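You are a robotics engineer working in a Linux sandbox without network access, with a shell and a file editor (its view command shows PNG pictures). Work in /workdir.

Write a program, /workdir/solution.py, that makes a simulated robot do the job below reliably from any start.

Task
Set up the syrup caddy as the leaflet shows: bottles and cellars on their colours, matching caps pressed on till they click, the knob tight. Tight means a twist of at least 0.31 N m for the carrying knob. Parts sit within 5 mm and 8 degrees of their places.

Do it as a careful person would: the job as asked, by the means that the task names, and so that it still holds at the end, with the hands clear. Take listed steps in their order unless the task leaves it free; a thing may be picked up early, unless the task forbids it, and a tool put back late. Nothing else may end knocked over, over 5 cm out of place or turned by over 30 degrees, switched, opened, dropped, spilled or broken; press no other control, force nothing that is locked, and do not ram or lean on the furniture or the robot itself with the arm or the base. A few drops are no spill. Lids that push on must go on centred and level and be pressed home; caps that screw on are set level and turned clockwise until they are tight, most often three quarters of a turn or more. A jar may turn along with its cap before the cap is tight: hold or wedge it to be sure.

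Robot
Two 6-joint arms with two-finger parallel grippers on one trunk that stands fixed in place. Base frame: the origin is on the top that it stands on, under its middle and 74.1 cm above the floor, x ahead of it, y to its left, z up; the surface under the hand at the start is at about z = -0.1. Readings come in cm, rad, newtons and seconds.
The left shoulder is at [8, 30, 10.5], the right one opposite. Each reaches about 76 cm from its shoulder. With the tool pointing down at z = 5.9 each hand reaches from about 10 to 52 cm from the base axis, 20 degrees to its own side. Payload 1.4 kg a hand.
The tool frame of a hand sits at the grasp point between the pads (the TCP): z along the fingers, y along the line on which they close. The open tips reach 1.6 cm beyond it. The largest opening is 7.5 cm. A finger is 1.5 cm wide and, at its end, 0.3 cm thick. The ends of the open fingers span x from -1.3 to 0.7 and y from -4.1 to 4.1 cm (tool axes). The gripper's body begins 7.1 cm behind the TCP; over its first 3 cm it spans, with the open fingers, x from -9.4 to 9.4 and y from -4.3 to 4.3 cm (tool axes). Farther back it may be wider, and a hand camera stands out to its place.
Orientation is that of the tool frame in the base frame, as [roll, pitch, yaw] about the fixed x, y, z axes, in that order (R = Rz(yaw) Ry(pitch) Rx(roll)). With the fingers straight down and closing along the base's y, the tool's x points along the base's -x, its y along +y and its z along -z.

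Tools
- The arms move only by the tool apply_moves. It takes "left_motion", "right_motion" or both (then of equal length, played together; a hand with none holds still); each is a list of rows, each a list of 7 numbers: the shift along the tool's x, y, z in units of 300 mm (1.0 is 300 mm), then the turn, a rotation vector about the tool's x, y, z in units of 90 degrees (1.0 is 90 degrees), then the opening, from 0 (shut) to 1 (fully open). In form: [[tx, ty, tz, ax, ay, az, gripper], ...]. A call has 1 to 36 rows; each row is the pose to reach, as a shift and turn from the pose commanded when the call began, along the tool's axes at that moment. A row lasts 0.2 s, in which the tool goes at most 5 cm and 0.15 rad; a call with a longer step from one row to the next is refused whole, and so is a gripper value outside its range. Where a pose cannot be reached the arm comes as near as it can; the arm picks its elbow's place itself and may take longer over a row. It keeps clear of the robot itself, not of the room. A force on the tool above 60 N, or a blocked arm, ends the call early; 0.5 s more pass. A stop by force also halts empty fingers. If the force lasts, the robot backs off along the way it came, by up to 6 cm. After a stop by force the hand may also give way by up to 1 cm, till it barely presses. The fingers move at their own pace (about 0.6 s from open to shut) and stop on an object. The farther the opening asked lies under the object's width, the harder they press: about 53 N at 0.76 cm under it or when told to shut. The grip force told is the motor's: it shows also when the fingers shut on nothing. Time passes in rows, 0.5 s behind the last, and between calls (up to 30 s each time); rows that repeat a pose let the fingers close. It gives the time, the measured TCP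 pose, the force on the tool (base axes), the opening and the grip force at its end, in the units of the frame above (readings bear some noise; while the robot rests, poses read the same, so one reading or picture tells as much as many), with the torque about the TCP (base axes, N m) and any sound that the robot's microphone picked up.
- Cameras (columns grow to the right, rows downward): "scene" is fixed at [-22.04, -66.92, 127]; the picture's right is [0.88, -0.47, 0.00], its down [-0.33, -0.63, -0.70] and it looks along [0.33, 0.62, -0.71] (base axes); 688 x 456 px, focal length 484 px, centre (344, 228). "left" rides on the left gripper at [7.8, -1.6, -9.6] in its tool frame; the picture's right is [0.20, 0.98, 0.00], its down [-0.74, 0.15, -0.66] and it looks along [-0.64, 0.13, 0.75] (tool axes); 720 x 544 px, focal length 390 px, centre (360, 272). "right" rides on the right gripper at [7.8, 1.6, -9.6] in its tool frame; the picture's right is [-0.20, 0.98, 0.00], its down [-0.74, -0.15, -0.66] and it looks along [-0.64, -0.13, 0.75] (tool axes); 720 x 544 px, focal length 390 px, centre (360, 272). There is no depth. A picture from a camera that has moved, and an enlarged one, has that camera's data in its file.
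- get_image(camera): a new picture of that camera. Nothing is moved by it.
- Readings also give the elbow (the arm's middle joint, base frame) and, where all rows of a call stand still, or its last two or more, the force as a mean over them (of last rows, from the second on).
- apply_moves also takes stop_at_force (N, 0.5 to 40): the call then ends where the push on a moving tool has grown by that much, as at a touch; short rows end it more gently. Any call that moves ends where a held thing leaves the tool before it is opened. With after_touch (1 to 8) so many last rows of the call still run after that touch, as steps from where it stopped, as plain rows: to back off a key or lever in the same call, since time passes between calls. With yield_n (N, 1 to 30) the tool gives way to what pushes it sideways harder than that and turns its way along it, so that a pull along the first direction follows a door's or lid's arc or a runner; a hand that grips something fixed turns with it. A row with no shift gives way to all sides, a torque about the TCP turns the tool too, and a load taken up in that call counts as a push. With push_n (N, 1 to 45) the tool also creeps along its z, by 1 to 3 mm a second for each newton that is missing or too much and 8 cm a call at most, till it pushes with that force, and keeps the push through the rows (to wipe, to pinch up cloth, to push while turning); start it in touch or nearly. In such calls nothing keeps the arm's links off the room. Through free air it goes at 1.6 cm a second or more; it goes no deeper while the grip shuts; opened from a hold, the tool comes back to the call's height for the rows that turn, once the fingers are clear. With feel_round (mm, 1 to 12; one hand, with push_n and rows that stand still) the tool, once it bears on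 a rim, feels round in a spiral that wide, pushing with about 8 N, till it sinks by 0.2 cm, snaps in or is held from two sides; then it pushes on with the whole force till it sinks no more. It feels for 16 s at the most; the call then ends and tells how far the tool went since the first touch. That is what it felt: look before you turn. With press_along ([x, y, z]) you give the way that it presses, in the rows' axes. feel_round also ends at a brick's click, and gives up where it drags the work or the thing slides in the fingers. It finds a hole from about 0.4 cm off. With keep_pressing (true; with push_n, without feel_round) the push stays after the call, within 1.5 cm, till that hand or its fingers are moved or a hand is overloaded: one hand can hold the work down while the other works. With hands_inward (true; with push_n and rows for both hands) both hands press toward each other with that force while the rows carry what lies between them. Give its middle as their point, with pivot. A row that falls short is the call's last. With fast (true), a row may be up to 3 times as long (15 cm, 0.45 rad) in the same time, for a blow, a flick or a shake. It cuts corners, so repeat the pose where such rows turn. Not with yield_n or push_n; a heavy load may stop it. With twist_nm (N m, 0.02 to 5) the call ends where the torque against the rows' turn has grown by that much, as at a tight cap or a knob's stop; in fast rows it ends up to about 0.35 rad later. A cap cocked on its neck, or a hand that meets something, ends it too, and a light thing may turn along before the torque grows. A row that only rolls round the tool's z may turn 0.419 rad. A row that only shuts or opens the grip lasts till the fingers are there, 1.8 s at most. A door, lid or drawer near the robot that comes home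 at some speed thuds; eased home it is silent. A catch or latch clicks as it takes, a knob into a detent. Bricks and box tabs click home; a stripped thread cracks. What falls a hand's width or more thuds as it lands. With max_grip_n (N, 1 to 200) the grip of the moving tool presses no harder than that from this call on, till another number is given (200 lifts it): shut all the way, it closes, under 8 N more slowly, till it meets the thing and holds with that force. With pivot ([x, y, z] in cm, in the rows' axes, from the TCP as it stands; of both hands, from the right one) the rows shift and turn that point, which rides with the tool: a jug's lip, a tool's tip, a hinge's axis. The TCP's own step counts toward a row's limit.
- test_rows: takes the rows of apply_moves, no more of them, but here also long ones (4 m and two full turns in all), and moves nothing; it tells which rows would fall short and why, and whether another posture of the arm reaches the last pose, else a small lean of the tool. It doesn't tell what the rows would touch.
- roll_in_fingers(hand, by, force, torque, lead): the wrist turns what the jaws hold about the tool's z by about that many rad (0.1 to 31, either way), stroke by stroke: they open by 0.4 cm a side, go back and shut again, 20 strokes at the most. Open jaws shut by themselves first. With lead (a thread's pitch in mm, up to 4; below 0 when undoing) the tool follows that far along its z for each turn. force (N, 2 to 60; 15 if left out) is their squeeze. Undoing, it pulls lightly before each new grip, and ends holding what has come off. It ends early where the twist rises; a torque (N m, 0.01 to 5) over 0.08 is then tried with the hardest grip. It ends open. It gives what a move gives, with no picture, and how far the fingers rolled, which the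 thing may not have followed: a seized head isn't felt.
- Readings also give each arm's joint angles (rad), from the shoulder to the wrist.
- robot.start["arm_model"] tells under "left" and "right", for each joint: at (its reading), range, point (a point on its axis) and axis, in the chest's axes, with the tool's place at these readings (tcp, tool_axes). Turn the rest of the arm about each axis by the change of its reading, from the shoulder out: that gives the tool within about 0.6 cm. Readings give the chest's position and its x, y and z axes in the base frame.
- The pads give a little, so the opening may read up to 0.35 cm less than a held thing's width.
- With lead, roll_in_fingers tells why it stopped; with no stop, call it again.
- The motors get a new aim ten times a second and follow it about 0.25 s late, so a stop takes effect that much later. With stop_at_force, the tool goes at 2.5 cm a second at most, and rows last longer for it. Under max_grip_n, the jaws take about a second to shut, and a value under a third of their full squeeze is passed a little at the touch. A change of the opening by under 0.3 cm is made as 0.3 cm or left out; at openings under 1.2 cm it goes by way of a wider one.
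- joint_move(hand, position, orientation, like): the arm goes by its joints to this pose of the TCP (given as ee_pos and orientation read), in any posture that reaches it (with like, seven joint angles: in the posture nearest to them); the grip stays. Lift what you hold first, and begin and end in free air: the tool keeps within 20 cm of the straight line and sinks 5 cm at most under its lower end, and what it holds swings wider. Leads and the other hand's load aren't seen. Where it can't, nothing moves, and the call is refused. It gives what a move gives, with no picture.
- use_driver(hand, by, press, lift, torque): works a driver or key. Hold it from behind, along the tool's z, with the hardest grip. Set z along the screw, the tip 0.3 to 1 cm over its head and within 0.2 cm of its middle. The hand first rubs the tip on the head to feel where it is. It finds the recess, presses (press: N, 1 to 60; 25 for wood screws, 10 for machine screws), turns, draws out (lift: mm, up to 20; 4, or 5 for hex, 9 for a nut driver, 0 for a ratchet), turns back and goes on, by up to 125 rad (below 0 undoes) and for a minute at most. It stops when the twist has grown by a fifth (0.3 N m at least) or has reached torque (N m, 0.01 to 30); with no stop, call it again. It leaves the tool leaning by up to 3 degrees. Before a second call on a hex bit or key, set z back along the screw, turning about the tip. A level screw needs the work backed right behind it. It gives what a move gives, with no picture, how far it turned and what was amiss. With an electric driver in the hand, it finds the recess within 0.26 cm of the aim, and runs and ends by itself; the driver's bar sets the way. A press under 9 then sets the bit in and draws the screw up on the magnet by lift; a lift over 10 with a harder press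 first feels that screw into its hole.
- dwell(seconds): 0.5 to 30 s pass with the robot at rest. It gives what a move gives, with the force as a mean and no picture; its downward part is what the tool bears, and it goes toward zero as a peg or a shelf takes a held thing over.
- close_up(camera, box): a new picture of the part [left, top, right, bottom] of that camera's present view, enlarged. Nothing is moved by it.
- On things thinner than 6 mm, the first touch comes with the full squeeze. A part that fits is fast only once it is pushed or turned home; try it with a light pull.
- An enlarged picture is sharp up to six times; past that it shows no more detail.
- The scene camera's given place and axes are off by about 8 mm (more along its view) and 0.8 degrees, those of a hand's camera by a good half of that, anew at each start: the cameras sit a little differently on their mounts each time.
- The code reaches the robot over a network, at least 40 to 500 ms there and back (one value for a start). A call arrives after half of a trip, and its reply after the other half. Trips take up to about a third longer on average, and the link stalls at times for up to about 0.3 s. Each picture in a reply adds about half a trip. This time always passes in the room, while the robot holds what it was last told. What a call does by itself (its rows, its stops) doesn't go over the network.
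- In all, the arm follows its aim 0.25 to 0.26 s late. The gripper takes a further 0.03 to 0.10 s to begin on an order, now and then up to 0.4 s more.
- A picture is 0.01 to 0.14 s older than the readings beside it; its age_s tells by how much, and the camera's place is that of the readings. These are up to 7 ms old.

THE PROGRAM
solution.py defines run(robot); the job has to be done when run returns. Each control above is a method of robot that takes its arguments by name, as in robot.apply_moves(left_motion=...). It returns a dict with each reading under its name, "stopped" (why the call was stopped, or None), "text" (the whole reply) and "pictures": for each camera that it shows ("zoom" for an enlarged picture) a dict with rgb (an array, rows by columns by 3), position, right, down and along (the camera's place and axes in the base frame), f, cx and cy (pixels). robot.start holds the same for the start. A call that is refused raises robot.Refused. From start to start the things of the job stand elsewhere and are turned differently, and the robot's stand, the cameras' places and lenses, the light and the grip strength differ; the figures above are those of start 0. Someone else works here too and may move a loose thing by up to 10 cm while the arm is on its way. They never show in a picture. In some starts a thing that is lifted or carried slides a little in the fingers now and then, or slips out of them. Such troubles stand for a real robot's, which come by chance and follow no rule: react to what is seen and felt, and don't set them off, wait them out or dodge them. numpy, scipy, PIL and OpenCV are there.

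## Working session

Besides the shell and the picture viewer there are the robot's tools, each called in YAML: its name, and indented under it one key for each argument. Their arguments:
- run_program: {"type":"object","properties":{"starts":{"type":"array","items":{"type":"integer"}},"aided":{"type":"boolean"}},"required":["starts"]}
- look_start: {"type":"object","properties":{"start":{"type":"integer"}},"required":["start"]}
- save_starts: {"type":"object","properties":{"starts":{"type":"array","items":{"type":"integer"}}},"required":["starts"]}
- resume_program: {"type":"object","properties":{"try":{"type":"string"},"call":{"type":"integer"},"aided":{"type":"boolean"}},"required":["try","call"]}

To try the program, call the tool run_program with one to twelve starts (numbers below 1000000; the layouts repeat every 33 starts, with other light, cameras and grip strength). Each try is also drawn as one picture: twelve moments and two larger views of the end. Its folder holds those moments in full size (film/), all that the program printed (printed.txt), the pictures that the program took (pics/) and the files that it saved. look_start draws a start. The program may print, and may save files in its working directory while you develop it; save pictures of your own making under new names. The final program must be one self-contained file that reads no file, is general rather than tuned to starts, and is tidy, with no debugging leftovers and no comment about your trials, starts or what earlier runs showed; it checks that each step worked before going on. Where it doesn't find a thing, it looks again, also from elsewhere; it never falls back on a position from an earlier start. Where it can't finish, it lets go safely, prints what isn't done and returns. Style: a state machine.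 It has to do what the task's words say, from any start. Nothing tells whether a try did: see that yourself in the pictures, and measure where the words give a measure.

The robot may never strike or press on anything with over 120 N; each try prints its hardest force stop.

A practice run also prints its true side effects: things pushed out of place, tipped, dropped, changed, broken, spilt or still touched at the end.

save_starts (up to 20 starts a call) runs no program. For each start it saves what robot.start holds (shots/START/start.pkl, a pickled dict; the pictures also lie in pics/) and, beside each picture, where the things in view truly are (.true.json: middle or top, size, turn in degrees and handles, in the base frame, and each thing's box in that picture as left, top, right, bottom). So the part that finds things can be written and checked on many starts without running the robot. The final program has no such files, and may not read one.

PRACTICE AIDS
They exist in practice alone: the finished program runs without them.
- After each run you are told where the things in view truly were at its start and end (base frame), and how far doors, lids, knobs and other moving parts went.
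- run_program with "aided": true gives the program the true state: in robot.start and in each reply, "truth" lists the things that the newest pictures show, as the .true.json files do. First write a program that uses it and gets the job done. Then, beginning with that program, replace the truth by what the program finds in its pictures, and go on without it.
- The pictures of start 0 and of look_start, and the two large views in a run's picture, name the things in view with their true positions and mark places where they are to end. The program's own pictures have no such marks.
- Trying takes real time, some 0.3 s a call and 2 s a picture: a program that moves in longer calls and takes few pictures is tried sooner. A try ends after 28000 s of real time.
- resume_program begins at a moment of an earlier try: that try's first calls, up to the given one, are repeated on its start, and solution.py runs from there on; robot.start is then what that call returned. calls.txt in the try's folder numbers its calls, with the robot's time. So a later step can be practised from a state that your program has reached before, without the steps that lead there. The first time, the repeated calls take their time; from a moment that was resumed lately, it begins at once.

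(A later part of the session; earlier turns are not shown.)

```bash
cd /workdir/dev; cat p0*.py p1*.py
```

```text
import collections
import functools
import itertools

import cv2
import numpy as np
from scipy import ndimage
from scipy.sparse.csgraph import dijkstra
from scipy.spatial import ConvexHull
from scipy.spatial.transform import Rotation

# Lengths are in cm, angles in rad; poses are 4 x 4 matrices.
DEG = np.pi / 180
UP = np.array([0.0, 0.0, 1.0])
HANDS = ("left", "right")
JOINT_LEVERS = np.array([35, 35, 35, 25, 25, 25])    # about how far the hand goes per rad of each joint


# ---------------------------------------------------------------- geometry

def unit(v):
    v = np.asarray(v, float)
    return v / np.maximum(np.linalg.norm(v, axis=-1, keepdims=True), 1e-12)


def wrap(angle, period=2 * np.pi):
    return (angle + period / 2) % period - period / 2


def shift(x=0.0, y=0.0, z=0.0):
    """A pure translation; the arguments may be arrays."""
    xyz = np.stack(np.broadcast_arrays(x, y, z), -1)
    T = np.broadcast_to(np.eye(4), xyz.shape[:-1] + (4, 4)).copy()
    T[..., :3, 3] = xyz
    return T


def turn(axis, angle):
    """A pure rotation about the x (0), y (1) or z (2) axis; the angle may be an array."""
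    c, s = np.cos(angle), np.sin(angle)
    T = np.broadcast_to(np.eye(4), np.shape(c) + (4, 4)).copy()
    i, j = (axis + 1) % 3, (axis + 2) % 3
    T[..., i, i], T[..., j, j], T[..., i, j], T[..., j, i] = c, c, -s, s
    return T


def from_vector(v):
    """The poses with translation v[:3] and rotation vector v[3:]."""
    v = np.array(v, float)
    T = shift(v[..., 0], v[..., 1], v[..., 2])
    T[..., :3, :3] = Rotation.from_rotvec(v[..., 3:6]).as_matrix()
    return T


def to_vector(T):
    return np.concatenate([T[..., :3, 3], Rotation.from_matrix(T[..., :3, :3]).as_rotvec()], -1)


def small_vector(T):
    """A quicker to_vector for poses that turn only a little."""
    return np.concatenate([T[..., :3, 3], (T[..., (2, 0, 1), (1, 2, 0)] - T[..., (1, 2, 0), (2, 0, 1)]) / 2], -1)


def inverse(T):
    out = np.array(T)
    out[..., :3, :3] = np.swapaxes(T[..., :3, :3], -1, -2)
    out[..., :3, 3] = -np.einsum("...ij,...j->...i", out[..., :3, :3], T[..., :3, 3])
    return out


def apply(T, points):
    points = np.asarray(points, float)
    if points.ndim == 1:
        return T[..., :3, :3] @ points + T[..., :3, 3]
    return points @ np.swapaxes(T[..., :3, :3], -1, -2) + T[..., None, :3, 3]


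def adjoint(T):
    """Carries a small motion (shift, turn) from the frame T into its parent frame."""
    (x, y, z), out = T[:3, 3], np.zeros((6, 6))
    out[:3, :3] = out[3:, 3:] = T[:3, :3]
    out[:3, 3:] = np.array([[0, -z, y], [z, 0, -x], [-y, x, 0]]) @ T[:3, :3]
    return out


def spread(shifts, turns_in_degrees):
    """The covariance of a pose that is uncertain by so much along and about its axes."""
    return np.diag(np.r_[np.broadcast_to(shifts, 3), np.broadcast_to(turns_in_degrees, 3) * DEG] ** 2)


def level_spread(T, shifts, turns_in_degrees):
    """The same for a pose that is uncertain by so much along and about the table's axes."""
    carry = adjoint(inverse(T) @ shift(*T[:3, 3]))
    return carry @ spread(shifts, turns_in_degrees) @ carry.T


def lean_of(T):
    return np.arccos(np.clip(T[2, 2], -1, 1))


def yaw_of(T):
    return np.arctan2(T[1, 0], T[0, 0])


def upright(T, z):
    """The pose stood upright at this height."""
    return shift(T[0, 3], T[1, 3], z) @ turn(2, yaw_of(T))


def from_stretch(points, a, b):
    """The distances of points from the stretch between a and b."""
    along = np.subtract(b, a)
    share = np.clip(((points - a) * along).sum(-1) / np.maximum((along * along).sum(-1), 1e-9), 0, 1)
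    return np.linalg.norm(points - a - share[..., None] * along, axis=-1)


def hand_turn(yaw, tilt):
    """Fingers down, swung forward by tilt towards the heading yaw; they close level."""
    return turn(2, yaw) @ turn(1, np.pi - np.asarray(tilt))


def read_pose(reply, hand):
    T = shift(*reply[hand + "_ee_pos"])
    T[:3, :3] = Rotation.from_euler("xyz", reply[hand + "_orientation"]).as_matrix()
    return T


# -------------------------------------------------------------- kinematics

class Chain:
    """One arm: base yaw, shoulder, elbow, wrist pitch, wrist yaw and roll."""

    def __init__(self, start, hand):
        model = start["arm_model"][hand]
        at, point = np.array(model["at"]), np.array(model["point"]) + start["chest position"]
        axes = np.array(model["tool_axes"])
        tcp = np.array(model["tcp"]) + start["chest position"]
        self.foot = np.r_[point[0, :2], 0.0]
        self.shoulder = np.array([np.linalg.norm(point[1, :2] - point[0, :2]), 0.0, point[1, 2]])
        self.upper = np.linalg.norm(point[3] - point[1])
        self.fore = np.linalg.norm(point[4] - point[3])
        self.bend = np.arccos(unit(point[3] - point[1]) @ unit(point[4] - point[3])) - at[3]
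        self.wrist = (point[5] - point[4]) @ axes[2]
        self.tool = np.array([(tcp - point[6]) @ axes[0], 0.0, (tcp - point[5]) @ axes[2]])
        span = np.array(model["range"])
        self.high = np.array([2.4, span[1, 1], span[3, 1], span[4, 1], np.ptp(span[5]) / 2, span[6, 1]])
        self.low = np.array([-2.4, span[1, 0], 0.2 - self.bend, span[4, 0], -self.high[4], span[6, 0]])

    def frames(self, q):
        """The frames at the shoulder, elbow, wrist pitch, wrist centre and tool."""
        q = np.moveaxis(np.asarray(q, float), -1, 0)
        shoulder = shift(*self.foot) @ turn(2, q[0]) @ shift(*self.shoulder) @ turn(1, q[1])
        elbow = shoulder @ shift(z=self.upper) @ turn(1, q[2] + self.bend)
        pitch = elbow @ shift(z=self.fore) @ turn(1, q[3] - self.bend)
        centre = pitch @ shift(z=self.wrist) @ turn(0, q[4])
        return shoulder, elbow, pitch, centre, centre @ turn(2, q[5]) @ shift(*self.tool)

    def forward(self, q):
        return self.frames(q)[-1]

    def solve(self, T):
        """The joints for tool poses; out of reach gives an elbow angle below its limit."""
        centre = apply(T, -self.tool) - self.foot
        yaw = np.arctan2(centre[..., 1], centre[..., 0])
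        R = (turn(2, -yaw) @ T)[..., :3, :3]
        pitch = np.arctan2(R[..., 0, 2], R[..., 2, 2]) % (2 * np.pi)
        side = -np.arcsin(np.clip(R[..., 1, 2], -1, 1))
        roll = np.arctan2(R[..., 1, 0], R[..., 1, 1])
        x = np.hypot(centre[..., 0], centre[..., 1]) - self.shoulder[0] - self.wrist * np.sin(pitch)
        z = centre[..., 2] - self.shoulder[2] - self.wrist * np.cos(pitch)
        cosine = (x * x + z * z - self.upper ** 2 - self.fore ** 2) / (2 * self.upper * self.fore)
        fold = np.arccos(np.clip(cosine, -1, 1))
        lift = np.arctan2(x, z) - np.arctan2(self.fore * np.sin(fold), self.upper + self.fore * np.cos(fold))
        elbow = fold - self.bend - np.maximum(cosine - 1, 0)
        return np.stack([yaw, lift, elbow, pitch - lift - fold + self.bend, side, roll], -1)

    def within(self, q, margin):
        return np.clip(q, self.low + margin, self.high - margin)

    def room(self, q):
        """How far the joints are from their nearest limit."""
        return np.minimum(q - self.low, self.high - q).min(-1)
from p0_geom import *  # DEV


# ------------------------------------------------------------------ shapes

# How the colour changes across an edge, from outside a painted face to inside it.
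TINT = {None: (0, 0, 0), "red": (0.9, -0.7, -0.3), "green": (-1.0, 0.8, 0.2), "blue": (-0.7, -0.3, 1.0),
        "yellow": (0.55, 0.45, -1.0), "black": (-0.58, -0.58, -0.58), "white": (0.58, 0.58, 0.58)}
# Hue, its tolerance and the least saturation of the paints.
PAINT = {"red": (358, 17, 0.4), "yellow": (48, 13, 0.5), "green": (143, 35, 0.22), "blue": (222, 20, 0.3)}

# The caddy's frame is at the foot of its post, on top of its base; its slot lies towards +y.
BASE_HEIGHT = 1.2
POST_TOP, POST_SHOULDER = 13.3, 11.8
SLOT_Y, SLOT_TOP = 7.7, 1.35
SPOTS = {"green": (6.0, 3.1), "blue": (-6.0, 3.1), "red": (6.0, -3.1), "yellow": (-6.0, -3.1),
         "black": (0.0, 4.0), "white": (0.0, -4.0)}
SHORT_SPACER, LONG_SPACER, PLATE_HUB, PLATE_THICKNESS, BOTTLE_HEIGHT = 2.6, 6.1, 3.2, 0.4, 9.6
KNOB_SEAT, CAP_SEAT = SHORT_SPACER + PLATE_HUB + LONG_SPACER, 8.4
THREAD_PITCH, TIGHT = 0.125, 0.31    # cm per turn of the knob; N m
WORD_GAPS = [(x, 0.2, z + up) for x, z in ((0.4, 3.75), (1.62, 2.1)) for up in (-0.25, -0.1, 0.1, 0.25)]   # on the sign
TRAY_FLOOR, TRAY_RIBS, TRAY_RIMS = 0.4, 1.3, (1.1, 1.6)


def circle(n):
    angle = (np.arange(n) + 0.5) * 2 * np.pi / n
    return np.stack([np.cos(angle), np.sin(angle), np.zeros(n)], 1)


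class Solid:
    """A convex body; round holes along z let the sight through."""

    def __init__(self, corners, holes=()):
        self.corners, self.holes = np.array(corners, float), holes
        self.hull = ConvexHull(self.corners)
        self.planes = np.unique(self.hull.equations.round(4), axis=0)

    @classmethod
    def box(cls, xs, ys, zs, holes=()):
        return cls(list(itertools.product(xs, ys, zs)), holes)

    @classmethod
    def lathe(cls, *profile):
        return cls(np.vstack([circle(12) * r * 1.02 + UP * z for r, z in profile]))

    def distance(self, points):
        return (self.planes[:, :3] @ points.reshape(-1, 3).T + self.planes[:, 3:]).max(0).reshape(points.shape[:-1])

    def hides(self, eye, points, grow):
        """Whether the body, grown by so much, lies between the eye and each point."""
        start = points @ self.planes[:, :3].T + self.planes[:, 3] - grow
        rate = (eye - points) @ self.planes[:, :3].T
        cross = -start / np.where(np.abs(rate) < 1e-9, 1e-9, rate)
        enter = np.where(rate < -1e-9, cross, 0.0).max(1)
        leave = np.where(rate >= -1e-9, cross, 1.0).min(1)
        hidden = enter < leave
        for x, y, radius in self.holes:
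            ends = [points + t[:, None] * (eye - points) for t in (enter, np.maximum(enter, leave))]
            hidden &= np.maximum(*[np.hypot(p[:, 0] - x, p[:, 1] - y) for p in ends]) > radius - grow
        return hidden

    def skin(self, spacing):
        """The corners, and points about so far apart over the surface."""
        points = []
        for a, b, c in self.corners[self.hull.simplices]:
            n = int(2 * max(np.linalg.norm(side) for side in (b - a, c - a, c - b)) / spacing) + 1
            points += [a + (b - a) * i / n + (c - a) * j / n for i in range(n + 1) for j in range(n + 1 - i)]
        points = np.array(points)
        cells = np.round(points / spacing)
        order = np.argsort(np.linalg.norm(points / spacing - cells, axis=1))
        return np.vstack([self.corners, points[order][np.unique(cells[order], axis=0, return_index=True)[1]]])


class Shape:
    """What a thing looks like (its edges and painted faces) and the room it takes."""

    def __init__(self, *solids, symmetry=0.0, crisp=1.0, leans=(90,)):
        self.solids = solids
        self.symmetry = symmetry    # the turn after which it looks the same again; 0 if it is round
        self.crisp = crisp          # the share of its edges that shows at best
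        self.leans = leans          # by how many degrees it leans when it has toppled
        self.corners = np.vstack([solid.corners for solid in solids])
        self.low, self.high = self.corners.min(0), self.corners.max(0)
        self.middle = (self.low + self.high) / 2
        self.reach = np.linalg.norm(self.corners - self.middle, axis=1).max()
        self.edges, self.flanks, self.faces, self.clues = [], [], np.zeros((0, 9)), []

    def add_edge(self, points, along, outward, tint, facing):
        """An edge; facing 1 or -1 keeps only its near or its far part."""
        size = np.ones((len(points), 1))
        self.edges.append(np.hstack([points, along * size, outward * size, TINT[tint] * size, facing * size]))
        return self

    def ring(self, r, z, tint=None, at=(0, 0), outward=(1, 0), facing=0, n=36, clue=False):
        radial = circle(n)
        if clue:
            self.clue(None, r, z, at)
        return self.add_edge(np.r_[at, z] + r * radial, np.cross(UP, radial),
                             outward[0] * radial + outward[1] * UP, tint, facing)

    def line(self, a, b, outward, tint=None, facing=0, n=8):
        steps, along = (np.arange(n)[:, None] + 1.0) / (n + 1), np.subtract(b, a)
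        return self.add_edge(a + steps * along, unit(along), unit(outward), tint, facing)

    def frame(self, half_x, half_y, z, tint=None, y=0.0, n=(8, 8)):
        for s in (-1, 1):
            self.line((-half_x, y + s * half_y, z), (half_x, y + s * half_y, z), (0, s, 0), tint, n=n[0])
            self.line((s * half_x, y - half_y, z), (s * half_x, y + half_y, z), (s, 0, 0), tint, n=n[1])
        return self

    def flank(self, r0, z0, r1, z1, tint=None, n=6):
        """The two outlines of a cone or cylinder."""
        steps = (np.arange(n) + 0.5) / n
        self.flanks.append((r0 + steps * (r1 - r0), z0 + steps * (z1 - z0), (r1 - r0) / (z1 - z0), tint))
        return self

    def add_face(self, points, normals, paint):
        size = np.ones((len(points), 1))
        self.faces = np.vstack([self.faces, np.hstack([points, normals * size, PAINT[paint] * size])])
        return self

    def face(self, paint, r, z, at=(0, 0), side=False):
        return self.add_face(np.r_[at, z] + r * circle(16), circle(16) if side else UP, paint)

    def clue(self, paint, r, z, at=(0, 0)):
        """What to search the table for: a level ring or, with a paint, the near side of a band."""
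        self.clues.append(((paint, r, z), np.r_[at, 0.0]))
        return self

    def outline(self, eye):
        """Points on the edges as seen from the eye, with their direction, outward normal and tint."""
        rows = np.vstack(self.edges)
        level = np.cross(rows[:, 3:6], UP)
        level *= np.where((level * rows[:, 6:9]).sum(1) < -1e-6, -1, 1)[:, None]
        rows = [rows[rows[:, 12] * ((eye - rows[:, :3]) * level).sum(1) >= 0, :12]]
        away, bearing = np.hypot(eye[0], eye[1]), np.arctan2(eye[1], eye[0])
        for r, z, slope, tint in self.flanks:
            cosine = (r[0] + slope * (eye[2] - z[0])) / max(away, 1e-6)
            for side in (-1, 1) if abs(cosine) < 0.9 else ():
                radial = turn(2, bearing + side * np.arccos(cosine))[:3, 0]
                rest = np.r_[unit(slope * radial + UP), unit(radial - slope * UP), TINT[tint]]
                rows.append(np.hstack([np.outer(r, radial) + np.outer(z, UP), np.tile(rest, (len(r), 1))]))
        return np.vstack(rows)

    def hides(self, eye, points, grow):
        rays, to_middle = unit(points - eye), self.middle - eye
        close = to_middle @ to_middle - (rays @ to_middle) ** 2 < (self.reach + 0.5) ** 2
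        hidden = np.zeros(len(points), bool)
        if close.any():
            hidden[close] = np.any([solid.hides(eye, points[close], grow) for solid in self.solids], 0)
        return hidden

    def distance(self, points):
        return np.min([solid.distance(points) for solid in self.solids], 0)

    @functools.lru_cache(maxsize=None)
    def skin(self, spacing):
        points = np.vstack([solid.skin(spacing) for solid in self.solids])
        return points[self.distance(points) > -0.05]


def carried(pose, rows, directions):
    """Rows that begin with a point and so many directions, in the pose's parent frame."""
    turned = [rows[:, 3 * k:3 * k + 3] @ pose[:3, :3].T for k in range(1, directions + 1)]
    return np.hstack([apply(pose, rows[:, :3]), *turned, rows[:, 3 * directions + 3:]])


class Group(Shape):
    """Several shapes that move as one; the members are (shape, pose in the group) pairs."""

    def __init__(self, members):
        super().__init__(Solid(np.vstack([apply(pose, shape.corners) for shape, pose in members])),
                         symmetry=2 * np.pi, crisp=0.8)
        self.members = members
        self.faces = np.vstack([carried(pose, shape.faces, 1) for shape, pose in members])
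        self.clues = [((paint, r, round(z + pose[2, 3], 1)), apply(pose, at))
                      for shape, pose in members for (paint, r, z), at in shape.clues]

    def outline(self, eye):
        parts = [carried(pose, shape.outline(apply(inverse(pose), eye)), 2) for shape, pose in self.members]
        rows, own = np.vstack(parts), np.repeat(np.eye(len(parts), dtype=bool), [len(part) for part in parts], 1)
        return rows[~(self.shades(eye, rows[:, :3], 0.12) & ~own).any(0)]

    def shades(self, eye, points, grow):
        """Whether each member hides each point."""
        return np.array([shape.hides(apply(inverse(pose), eye), apply(inverse(pose), points), grow)
                         for shape, pose in self.members])

    def hides(self, eye, points, grow):
        return self.shades(eye, points, grow).any(0)


def caddy_shape():
    shape = Shape(Solid.box((-9.5, 9.5), (-6.7, 6.7), (-BASE_HEIGHT, 0)),
                  Solid.box((-0.6, 0.6), (-0.6, 0.6), (0, POST_SHOULDER)),
                  Solid.lathe((0.39, POST_SHOULDER), (0.39, POST_TOP)),
                  Solid.box((-3.4, 3.4), (SLOT_Y - 0.54, SLOT_Y + 0.54), (-BASE_HEIGHT, SLOT_TOP)),
                  symmetry=2 * np.pi)
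    for colour, at in SPOTS.items():
        shape.ring(2.183 if colour in PAINT else 1.44, 0, colour, at, n=40 if colour in PAINT else 24)
        if colour in PAINT:
            shape.face(colour, 1.5, 0, at).clue(colour, 0, 0, at)
    for x, y in itertools.product((-0.58, 0.58), repeat=2):
        shape.line((x, y, 5), (x, y, POST_SHOULDER), (x, y, 0), n=6)
    shape.frame(3.12, 0.28, SLOT_TOP, "black", SLOT_Y, (16, 4)).frame(3.39, 0.535, SLOT_TOP, None, SLOT_Y, (16, 5))
    return shape.flank(0.38, POST_SHOULDER + 0.1, 0.38, POST_TOP - 0.2, n=3)


def spacer_shape(height):
    shape = Shape(Solid.lathe((1.29, 0), (1.29, height - 0.05)))
    shape.ring(1.265, height, "white", clue=True).ring(0.91, height - 0.09, "black", clue=True)
    return shape.flank(1.3, 0.1, 1.3, height - 0.1, n=int(2 * height) + 1).ring(1.3, 0.03, facing=1)


def plate_shape():
    holes = [(*at, 2.43 if colour in PAINT else 1.63) for colour, at in SPOTS.items()]
    shape = Shape(Solid.box((-9.2, 9.2), (-6.3, 6.3), (0, PLATE_THICKNESS), holes),
                  Solid.lathe((1.3, PLATE_THICKNESS), (1.3, PLATE_HUB)), symmetry=np.pi, leans=())
    for x, y, r in holes:
        shape.ring(r, PLATE_THICKNESS, at=(x, y), n=32 if r > 2 else 24, clue=True)
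    shape.frame(9.2, 6.3, PLATE_THICKNESS, n=(20, 14))
    return shape.frame(0.62, 0.62, PLATE_HUB, "black", n=(4, 4)).ring(1.3, PLATE_HUB, n=16)


def cellar_shape():
    shape = Shape(Solid.lathe((1.5, 0), (1.5, 5.55)), Solid.lathe((1.35, 5.55), (1.35, 6.76), (0.8, 7.37)), crisp=0.8)
    shape.ring(0.8, 7.37, n=24, clue=True).ring(1.35, 6.76, clue=True).ring(1.35, 5.55, facing=1)
    shape.ring(1.5, 5.55, clue=True).flank(1.35, 5.6, 1.35, 6.7, n=3)
    return shape.flank(1.5, 0.2, 1.5, 5.4, n=12).ring(1.5, 0.03, facing=1, n=24)


def knob_shape():
    shape = Shape(Solid.lathe((1.3, 0), (1.3, 1.87)), Solid.lathe((1.8, 1.87), (1.8, 3.38), (1.3, 3.88)),
                  leans=(90, 180))
    shape.ring(1.3, 3.88, clue=True).ring(1.8, 3.38, facing=1).ring(1.8, 3.38, "red", facing=-1, clue=True)
    shape.ring(1.8, 1.87, facing=1).ring(1.3, 0, "red").ring(0.42, 0, "black").add_face(0.9 * circle(16), -UP, "red")
    shape.flank(1.8, 1.87, 1.8, 3.38, "red").flank(1.3, 0, 1.3, 1.8, "red").flank(1.8, 3.38, 1.3, 3.88, "red", n=2)
    return shape.face("red", 1.57, 3.66).face("red", 1.85, 2.6, side=True).clue("red", 0, 3.0)


def bottle_shape(colour):
    shape = Shape(Solid.lathe((2.3, 0), (2.3, 6.8), (1.45, 8.1)), Solid.lathe((1.45, 8.1), (1.45, 9.55)), crisp=0.9)
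    shape.ring(2.34, 6.61, colour, outward=(0.01, 1), facing=1, n=56)
    shape.ring(2.34, 3.5, colour, outward=(0.01, -1), facing=1, n=56).flank(2.34, 3.5, 2.34, 6.6, colour, n=4)
    shape.ring(1.455, 9.57, clue=True, n=24).ring(1.15, 9.57, n=16).flank(1.455, 8.2, 1.455, 9.3, n=3)
    for z in (3.85, 6.25):
        shape.face(colour, 2.36, z, side=True).clue(colour, 2.34, z)
    return shape


def cap_shape(colour):
    shape = Shape(Solid.lathe((1.9, 0), (1.9, 1.56), (0.57, 1.96)), Solid.lathe((0.57, 1.96), (0.3, 3.28)),
                  leans=(90, 133))
    shape.ring(1.9, 1.56, facing=1, n=48).ring(1.9, 1.56, colour, facing=-1, n=48, clue=True)
    shape.ring(1.9, 0, colour, n=48).ring(0.3, 3.28, n=12).ring(1.53, 0, "black").add_face(1.7 * circle(16), -UP, colour)
    shape.flank(1.925, 0.1, 1.925, 1.5, colour, n=4).flank(0.57, 1.96, 0.3, 3.28, n=4)
    return shape.face(colour, 1.4, 1.75).face(colour, 1.96, 0.8, side=True).clue(colour, 0, 1.3)


def sign_shape():
    shape = Shape(Solid.box((-3, 3), (-0.2, 0.2), (0, 7.5)), symmetry=np.pi)
    for s in (-1, 1):
        y = 0.2 * s
        shape.line((-3, y, 7.5), (3, y, 7.5), (0, s, 0), "white", n=14)
        shape.line((2.98 * s, -0.2, 7.5), (2.98 * s, 0.2, 7.5), (s, 0, 0), n=3)
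        shape.line((2.98 * s, -0.2, 0), (2.98 * s, 0.2, 0), (s, 0, 0), facing=1, n=3)
        shape.line((-3, y, 6.5), (3, y, 6.5), (0, 0.01 * s, 1), "white", facing=1, n=14)
        for x in (-2.98, 2.98):
            shape.line((x, y, 1.2), (x, y, 6.4), (x, 0, 0), n=11)
        shape.add_face(np.linspace((-2.5, 1.1 * y, 7), (2.5, 1.1 * y, 7), 8), (0, s, 0), "red")
    for x in np.linspace(-2.6, 2.6, 7):
        shape.clue("white", 0.01, 7.5, (x, 0))
    return shape


# A finger's sections in the tool frame: z, its front and back along x, and its thickness.
FINGER = ((1.6, 0.5, -0.75, 0.27), (-1.35, 0.72, -3.2, 0.75), (-4.2, 0.85, -6.2, 2.1), (-5.2, 0.9, -9.5, 2.6),
          (-7.0, 0.95, -9.5, 2.6))
FULL_OPENING = 7.5
PAD = np.array([-0.25, 0.0, 0.8])   # the point between the pads where things are held


@functools.lru_cache(maxsize=None)
def hand_shape(opening):
    """The gripper's body and its fingers."""
    solids = [Solid.box((-9.4, 0.6), (-4.3, 4.3), (-8.9, -6.4)), Solid.box((-9.2, -7.0), (-1.4, 1.4), (-10.7, -8.9))]
    for side, sections in itertools.product((-1, 1), zip(FINGER, FINGER[1:])):
        solids.append(Solid([(x, side * (opening / 2 + y), z) for z, front, back, thick in sections
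                             for x in (front, back) for y in (0, thick)]))
    return Shape(*solids)
```

```bash
cd /workdir/dev; cat p2*.py p3*.py
```

```text
from p1_shapes import *  # DEV


# ------------------------------------------------------------------ vision

def camera_pose(picture):
    T = shift(*picture["position"])
    u, _, vt = np.linalg.svd(np.array([picture[axis] for axis in ("right", "down", "along")]).T)
    T[:3, :3] = u @ vt
    return T


class Fit:
    """A shape's pose in a camera's frame, and how well the picture bears it out."""

    def __init__(self, pose, seen=0, quality=0.0, rows=None, paint=()):
        self.pose, self.seen, self.quality = pose, seen, quality
        self.rows = rows    # its evidence: six weighted equations for a small change of the pose
        self.paint = paint  # whether each point of its painted faces that shows has the right colour


class View:
    """A picture, and the fitting of shapes to its edges. Poses here are in the camera's frame."""

    def __init__(self, picture):
        self.rgb = picture["rgb"]
        self.f, self.centre = picture["f"], np.array([picture["cx"], picture["cy"]]) - 0.5
        self.size = np.array(self.rgb.shape[1::-1])

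    @functools.lru_cache(maxsize=18)
    def layer(self, blur):
        return cv2.GaussianBlur(self.rgb.astype(np.float32), (0, 0), blur)

    def project(self, points):
        return points[..., :2] / np.maximum(points[..., 2:], 0.1) * self.f + self.centre

    def free(self, blocker):
        """A mask of the picture that is 1 where the blocker does not hide the view."""
        u, v = np.meshgrid(*[np.arange(3.5, size, 8) for size in self.size])
        rays = np.c_[(np.c_[u.ravel(), v.ravel()] - self.centre) / self.f, np.ones(u.size)]
        mask = self.visible(40 * rays, [blocker]).reshape(u.shape).astype(np.float32)
        return cv2.resize(cv2.erode(mask, np.ones((3, 3))), tuple(self.size))

    def inside(self, uv, border=3):
        return ((uv > border) & (uv < self.size - 1 - border)).all(-1)

    def sample(self, uv, blur=0.8):
        flat = uv.reshape(-1, uv.shape[-2], 2).astype(np.float32)
        colours = cv2.remap(self.layer(blur), flat, None, cv2.INTER_LINEAR, borderMode=cv2.BORDER_REPLICATE)
        return colours.reshape(uv.shape[:-1] + (3,))

    def visible(self, points, blockers, own=None):
        """Which of these points show; own is the (shape, pose) that they lie on."""
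        clear = self.inside(self.project(points)) & (points[:, 2] > 2)
        for shape, pose, grow in list(blockers) + ([(*own, -0.06)] if own else []):
            if clear.any():
                local = inverse(pose)
                clear[clear] = ~shape.hides(local[:3, 3], apply(local, points[clear]), grow)
        return clear

    def outline(self, shape, pose, blockers):
        rows = shape.outline(inverse(pose)[:3, 3])
        return rows[self.visible(apply(pose, rows[:, :3]), blockers, (shape, pose))]

    def trace(self, rows, pose):
        """The edge points in the picture, with their directions along and across."""
        uv = self.project(apply(pose, rows[:, :3]))
        along = unit(self.project(apply(pose, rows[:, :3] + 0.01 * rows[:, 3:6])) - uv)
        across = along[..., ::-1] * (-1, 1)
        outward = self.project(apply(pose, rows[:, :3] + 0.01 * rows[:, 6:9])) - uv
        return uv, along, across * np.where((across * outward).sum(-1) < 0, -1, 1)[..., None]

    @staticmethod
    def contrast(inner, outer, tint):
        step = inner - outer
        return np.where(tint.any(-1), (step * tint).sum(-1), np.sqrt((step * step).sum(-1)))

    def search(self, shape, pose, blockers, offsets, step):
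        """The poses among pose @ offsets (about step cm apart) whose edges agree best with the picture."""
        rows = self.outline(shape, pose, blockers)
        if len(rows) < 8:
            return [pose]
        rows = rows[np.linspace(0, len(rows) - 1, min(len(rows), 90)).astype(int)]
        pixels = step * self.f / np.linalg.norm(apply(pose, shape.middle))
        blur = 0.8 * 2 ** int(np.clip(np.round(np.log2(pixels / 2.0)), 0, 3))
        poses = pose @ offsets
        _, along, across = self.trace(rows, pose)
        uv = self.project(apply(poses, rows[:, :3]))
        inner, outer, ahead, behind = (self.sample(uv + d * blur, blur) for d in (-across, across, along, -along))
        normal, tangent = self.contrast(inner, outer, rows[:, 9:]), np.linalg.norm(ahead - behind, axis=-1)
        floor = 2.0 + 0.03 * (inner + outer).sum(-1) / 3
        score = (np.maximum(normal - 0.7 * tangent, 0) / (np.abs(normal) + floor) * self.inside(uv)).mean(1)
        best = []
        for _ in range(3):
            k = score.argmax()
            best.append(poses[k])
            score[np.abs(uv - uv[k]).max((1, 2)) < 2.2 * pixels] = -1
        return best

    def find_edges(self, rows, pose, reach):
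        """The strongest edge within reach pixels of each point."""
        uv, along, across = self.trace(rows, pose)
        steps = np.arange(-reach - 1, reach + 1.1, 0.5)
        line = uv[:, None] + steps[:, None] * across[:, None]
        before, middle, after = (self.sample(line + k * along[:, None]) for k in (-1.2, 0, 1.2))
        colour = (before + middle + after) / 3
        strength = self.contrast(colour[:, :-2], colour[:, 2:], rows[:, None, 9:])
        steps = steps[1:-1]
        peak = (strength[:, 1:-1] >= strength[:, :-2]) & (strength[:, 1:-1] >= strength[:, 2:])
        k = (np.sqrt(np.maximum(strength[:, 1:-1], 0)) * peak * np.exp(-0.5 * (steps[1:-1] / reach) ** 2)).argmax(1) + 1
        i = np.arange(len(k))
        a, b, c = strength[i, k - 1], strength[i, k], strength[i, k + 1]
        offset = steps[k] + 0.5 * np.clip(0.5 * (a - c) / np.minimum(a - 2 * b + c, -1e-6), -1, 1)
        sideways = np.linalg.norm(after[i, k + 1] - before[i, k + 1], axis=1) / 2.4
        clean = peak[i, k - 1] & (b > 2.5 + 0.02 * colour[i, k + 1].mean(1)) & (b > 1.7 * sideways)
        return uv + offset[:, None] * across, across, clean

    def fit(self, shape, pose, blockers, covariance, expected=None, reach=4.0):
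        """Refine a pose on the edges; the covariance tells how far it may lie from the expected one."""
        expected = pose if expected is None else expected
        scale = self.f / np.linalg.norm(apply(pose, shape.middle))
        noise = 0.45 + 0.008 * scale
        prior = np.zeros((7, 7))
        prior[:6, :6], prior[6, 6] = np.linalg.inv(covariance), (0.5 * noise) ** -2
        swell = 0.0
        for stage, window in enumerate((reach * noise * 1.6, 4.0 * noise, 3.0 * noise)):
            if stage < 2:
                rows = self.outline(shape, pose, blockers)
            if len(rows) < 8:
                return Fit(pose)
            edge, across, clean = self.find_edges(rows, pose, window)
            for _ in range(3):
                points = apply(pose, rows[:, :3])
                miss = ((self.project(points) - edge) * across).sum(1) + swell
                pull = np.c_[across, -(across * points[:, :2]).sum(1) / points[:, 2]] * self.f / points[:, 2:]
                pull = pull @ pose[:3, :3]
                slope = np.c_[pull, np.cross(rows[:, :3], pull), np.ones(len(rows))]
                weight = clean / (1 + (miss / (0.25 * window)) ** 2) / noise ** 2
                state = np.r_[to_vector(inverse(expected) @ pose), swell]
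                change = -np.linalg.solve(slope.T @ (weight[:, None] * slope) + prior,
                                          slope.T @ (weight * miss) + prior @ state)
                pose, swell = pose @ from_vector(change[:6]), swell + change[6]
        miss += slope @ change
        matched = clean & (np.abs(miss) < 1.3 * noise)
        system = np.c_[slope[:, 6], slope[:, :6], miss] * np.sqrt(weight)[:, None]
        system = np.vstack([system, np.r_[1, np.zeros(6), swell] * np.sqrt(prior[6, 6])])
        paint = self.painted(shape, pose, blockers)
        quality = matched.mean() / shape.crisp * (min(1.0, 2 * paint.mean()) if len(paint) >= 5 else 1.0)
        return Fit(pose, len(rows), quality, np.linalg.qr(system, mode="r")[1:7, 1:], paint)

    def locate(self, shape, pose, blockers, covariance, offsets, step):
        """Search round a pose, then refine the best candidates."""
        fits = [self.fit(shape, start, blockers, covariance, pose)
                for start in self.search(shape, pose, blockers, offsets, step)]
        most = max(fit.seen for fit in fits)
        return max(fits, key=lambda fit: fit.quality * min(1.0, fit.seen / (0.8 * most + 1)))

    def painted(self, shape, pose, blockers):
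        rows = shape.faces[(unit(inverse(pose)[:3, 3] - shape.faces[:, :3]) * shape.faces[:, 3:6]).sum(1) > 0.33]
        rows = rows[self.visible(apply(pose, rows[:, :3]), blockers, (shape, pose))]
        if not len(rows):
            return np.zeros(0, bool)
        return has_paint(self.sample(self.project(apply(pose, rows[:, :3]))[None]), *rows[:, 6:].T)[0]


def has_paint(rgb, middle, tolerance, least):
    hue, saturation, value = np.moveaxis(cv2.cvtColor(rgb / 255, cv2.COLOR_RGB2HSV), -1, 0)
    return (np.abs(wrap(hue - middle, 360)) < tolerance) & (saturation > least) & (value > 0.1)


def grid(step, x=0.0, y=0.0, z=0.0, pitch=0.0, yaw=0.0, lever=5.0, about=(0, 0, 0)):
    """Pose offsets up to these bounds, about step cm apart for points at the lever's distance."""
    axes = [np.arange(-np.floor(bound / size + 0.5), np.floor(bound / size + 0.5) + 1) * size
            for bound, size in zip((x, y, z, 0, pitch, yaw), [step] * 3 + [step / lever] * 3)]
    offsets = from_vector(np.stack(np.meshgrid(*axes), -1).reshape(-1, 6))
    return shift(*about) @ offsets @ inverse(shift(*about))
from p2_vision import *  # DEV


# ------------------------------------------------------------- calibration

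class ArmModel:
    """Where an arm's tool and camera truly are for given motor readings; z = 0 is the table top."""

    # Joint offsets, camera mount, stand, sag per N m and play: what to expect, and how surely.
    USUAL = np.r_[np.zeros(14), 0.6, np.r_[0, -0.8, 0, 0.05, 0.11, 0.22, 1.1, -0.08, 0, 0, 0, -0.04, -0.03] * DEG]
    DOUBT = np.r_[np.r_[0.5, 0.5, 0.8, 3.0, 1.5, 3.0] * DEG, [0.6] * 3, [0.45 * DEG] * 3,
                  0.15, 0.15, 0.6, [0.45 * DEG] * 3, np.r_[0.03, 0.05, 0.12, 0.35, [0.03] * 6] * DEG]

    def __init__(self, start, hand):
        self.chain = Chain(start, hand)
        self.mount = inverse(read_pose(start, hand)) @ camera_pose(start["pictures"][hand])
        self.home = self.chain.solve(read_pose(start, hand))
        self.errors = self.USUAL.copy()

    def load(self, q):
        """The torques (N m) that the arm's own weight puts on its joints."""
        frames = self.chain.frames(q)
        at = [frame[..., :3, 3] for frame in frames]
        centres = [(at[k] + at[k + 1]) / 2 for k in range(3)] + [at[3], apply(frames[4], (-3.6, 0, -9))]
        torque = np.zeros(np.shape(q))
        for k, axis in enumerate((1, 1, 1, 0)):
            for mass, centre in zip((1.5, 1.0, 0.47, 0.4, 0.6)[k:], centres[k:]):
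                torque[..., k + 1] += (np.cross(centre - at[k], -0.0981 * mass * UP) * frames[k][..., :3, axis]).sum(-1)
        return torque

    def bend(self, q, lag, errors):
        """How far the joints truly are from their readings."""
        sag = np.zeros(errors.shape[:-1] + (6,))
        sag[..., 1:5] = errors[..., 18:22]
        return errors[..., :6] + sag * self.load(q) + errors[..., 22:28] * np.tanh(lag / 0.002)

    def base(self, errors):
        """Carries the bent arm's frames into the table's; the tool's place reads about true where it starts."""
        read, bent = (self.chain.forward(self.home + off)[..., :3, 3] for off in (0, self.bend(self.home, 0.0, errors)))
        return shift(*read) @ from_vector(errors[..., 12:18]) @ shift(*-bent.T)

    def frames(self, q, lag=0.0):
        base = self.base(self.errors)
        return [base @ frame for frame in self.chain.frames(q + self.bend(q, lag, self.errors))]

    def tool(self, q, lag=0.0):
        return self.frames(q, lag)[-1]

    def eye(self):
        """The camera in the tool frame."""
        return self.mount @ from_vector(self.errors[6:12])

    def joints_for(self, T):
        """The readings at which the tool is truly at T."""
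        true = self.chain.solve(inverse(self.base(self.errors)) @ T)
        return true - self.bend(true - self.errors[:6], 0.0, self.errors)

    def room(self, q):
        """How far both the readings and the true joints are from their limits."""
        true = self.chain.solve(shift(z=-self.errors[14]) @ self.tool(q))
        return np.minimum(self.chain.room(q), self.chain.room(true))

    def cameras(self, q, lag):
        """The camera's poses at these readings, and how they move with each of the errors."""
        errors = self.errors + np.vstack([np.zeros(28), 1e-5 * np.eye(28)])
        q, lag = q[:, None], lag[:, None]
        poses = (self.base(errors) @ self.chain.forward(q + self.bend(q, lag, errors))
                 @ self.mount @ from_vector(errors[:, 6:12]))
        return poses[:, 0], small_vector(inverse(poses[:, :1]) @ poses[:, 1:]).swapaxes(1, 2) / 1e-5


class Landmark:
    """The place of a thing for as long as it rests."""

    def __init__(self, pose, covariance):
        self.pose, self.expected, self.covariance = pose, pose, covariance


class Shot:
    """A hand camera's picture, with the arm's readings and the landmarks found in it."""

    def __init__(self, picture, model, aim, opening):
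        self.view, self.model, self.opening = View(picture), model, round(opening, 1)
        self.q = model.chain.solve(camera_pose(picture) @ inverse(model.mount))
        self.lag = aim - self.q
        self.sightings = {}
        self.slip = np.eye(4)   # how the camera stood off the calibration in this one picture

    def camera(self):
        return self.model.tool(self.q, self.lag) @ self.model.eye()

    def own_hand(self):
        return hand_shape(self.opening), inverse(self.model.eye()), 0.2

    def correction(self):
        """Takes true poses near this view to those that the calibration will report there."""
        return self.camera() @ inverse(self.camera() @ self.slip)


class Calibration:
    """Adjusts both arms' errors and the landmarks to all that the hand cameras have seen."""

    VIEW_NOISE = spread(0.04, 0.08)
    SHAPE_NOISE = spread(0.015, 0.1)

    def __init__(self, start):
        self.models = {hand: ArmModel(start, hand) for hand in HANDS}
        self.shots = []
        self.adjust(robust=False)

    def soften(self, fit):
        """A fit's evidence, less the part that flaws of the shape could account for."""
        slope = fit.rows[:, :6]
        return np.linalg.solve(np.linalg.cholesky(np.eye(6) + slope @ self.SHAPE_NOISE @ slope.T), fit.rows)

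    def add(self, shot, fits):
        """fits maps landmarks to their fits in the shot."""
        if fits and not shot.sightings:
            self.shots.append(shot)
        shot.sightings.update({mark: [inverse(fit.pose), self.soften(fit), 1.0] for mark, fit in fits.items()})
        for k in range(3 if fits else 0):
            self.adjust(robust=k > 1)

    def doubt(self, shot, mark):
        """The covariance of a landmark's pose as this shot should show it."""
        cameras, motions = shot.model.cameras(shot.q[None], shot.lag[None])
        by_camera = -adjoint(inverse(mark.pose) @ cameras[0])
        slope = np.zeros((6, len(self.covariance)))
        slope[:, self.columns[shot.model]] = by_camera @ motions[0]
        rest = by_camera @ self.VIEW_NOISE @ by_camera.T
        if mark in self.columns:
            slope[:, self.columns[mark]] = np.eye(6)
        else:
            rest = rest + mark.covariance
        return slope @ self.covariance @ slope.T + rest

    def surprise(self, fit, pose, covariance):
        """How unlikely (chi squared) a fit is for a thing that was expected at the pose."""
        rows = self.soften(fit)
        off = rows[:, :6] @ to_vector(inverse(fit.pose) @ pose) + rows[:, 6]
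        return off @ np.linalg.solve(np.eye(6) + rows[:, :6] @ covariance @ rows[:, :6].T, off)

    def adjust(self, robust):
        marks = list(dict.fromkeys(mark for shot in self.shots for mark in shot.sightings))
        self.columns = {model: np.arange(28) + 28 * k for k, model in enumerate(self.models.values())}
        self.columns.update({mark: np.arange(6) + 56 + 6 * k for k, mark in enumerate(marks)})
        size = 56 + 6 * len(marks)
        normal, gradient, slips = np.zeros((size, size)), np.zeros(size), []
        for mark in marks:
            cols, sureness = self.columns[mark], np.linalg.inv(mark.covariance)
            normal[np.ix_(cols, cols)] = sureness
            gradient[cols] = sureness @ to_vector(inverse(mark.expected) @ mark.pose)
        for model in self.models.values():
            own, shots = self.columns[model], [shot for shot in self.shots if shot.model is model]
            normal[own, own] = model.DOUBT ** -2
            gradient[own] = (model.errors - model.USUAL) / model.DOUBT ** 2
            if not shots:
                continue
            cameras, motions = model.cameras(np.array([s.q for s in shots]), np.array([s.lag for s in shots]))
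            for shot, camera, motion in zip(shots, cameras, motions):
                by_camera, by_marks, miss = self.linearise(camera, shot.sightings, robust)
                system = np.c_[by_camera @ motion, by_marks, miss]
                weighted = np.linalg.solve(np.eye(len(miss)) + by_camera @ self.VIEW_NOISE @ by_camera.T, system)
                cols = np.concatenate([own] + [self.columns[mark] for mark in shot.sightings])
                normal[np.ix_(cols, cols)] += system[:, :-1].T @ weighted[:, :-1]
                gradient[cols] += system[:, :-1].T @ weighted[:, -1]
                slips.append((shot, cols, -self.VIEW_NOISE @ by_camera.T @ weighted))
        self.covariance = np.linalg.inv(normal)
        change = -self.covariance @ gradient
        for model in self.models.values():
            model.errors = model.errors + change[self.columns[model]]
        for mark in marks:
            mark.pose = mark.pose @ from_vector(change[self.columns[mark]])
        for shot, cols, slip in slips:
            shot.slip = from_vector(slip @ np.r_[change[cols], 1])

    def linearise(self, camera, sightings, robust):
        count = 6 * len(sightings)
        by_camera, by_marks, miss = np.zeros((count, 6)), np.zeros((count, count)), np.zeros(count)
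        unturn = inverse(camera)
        for k, (mark, sighting) in enumerate(sightings.items()):
            unfit, rows, _ = sighting
            pose = unturn @ mark.pose
            off = rows[:, :6] @ small_vector(unfit @ pose) + rows[:, 6]
            slope = -rows[:, :6] @ adjoint(inverse(pose))
            if robust:
                misfit = off @ np.linalg.solve(np.eye(6) + slope @ self.VIEW_NOISE @ slope.T, off)
                sighting[2] = (1 + misfit / 15) ** -0.5
            part = slice(6 * k, 6 * k + 6)
            by_camera[part], by_marks[part, part], miss[part] = (sighting[2] * x for x in (slope, rows[:, :6], off))
        return by_camera, by_marks, miss
```

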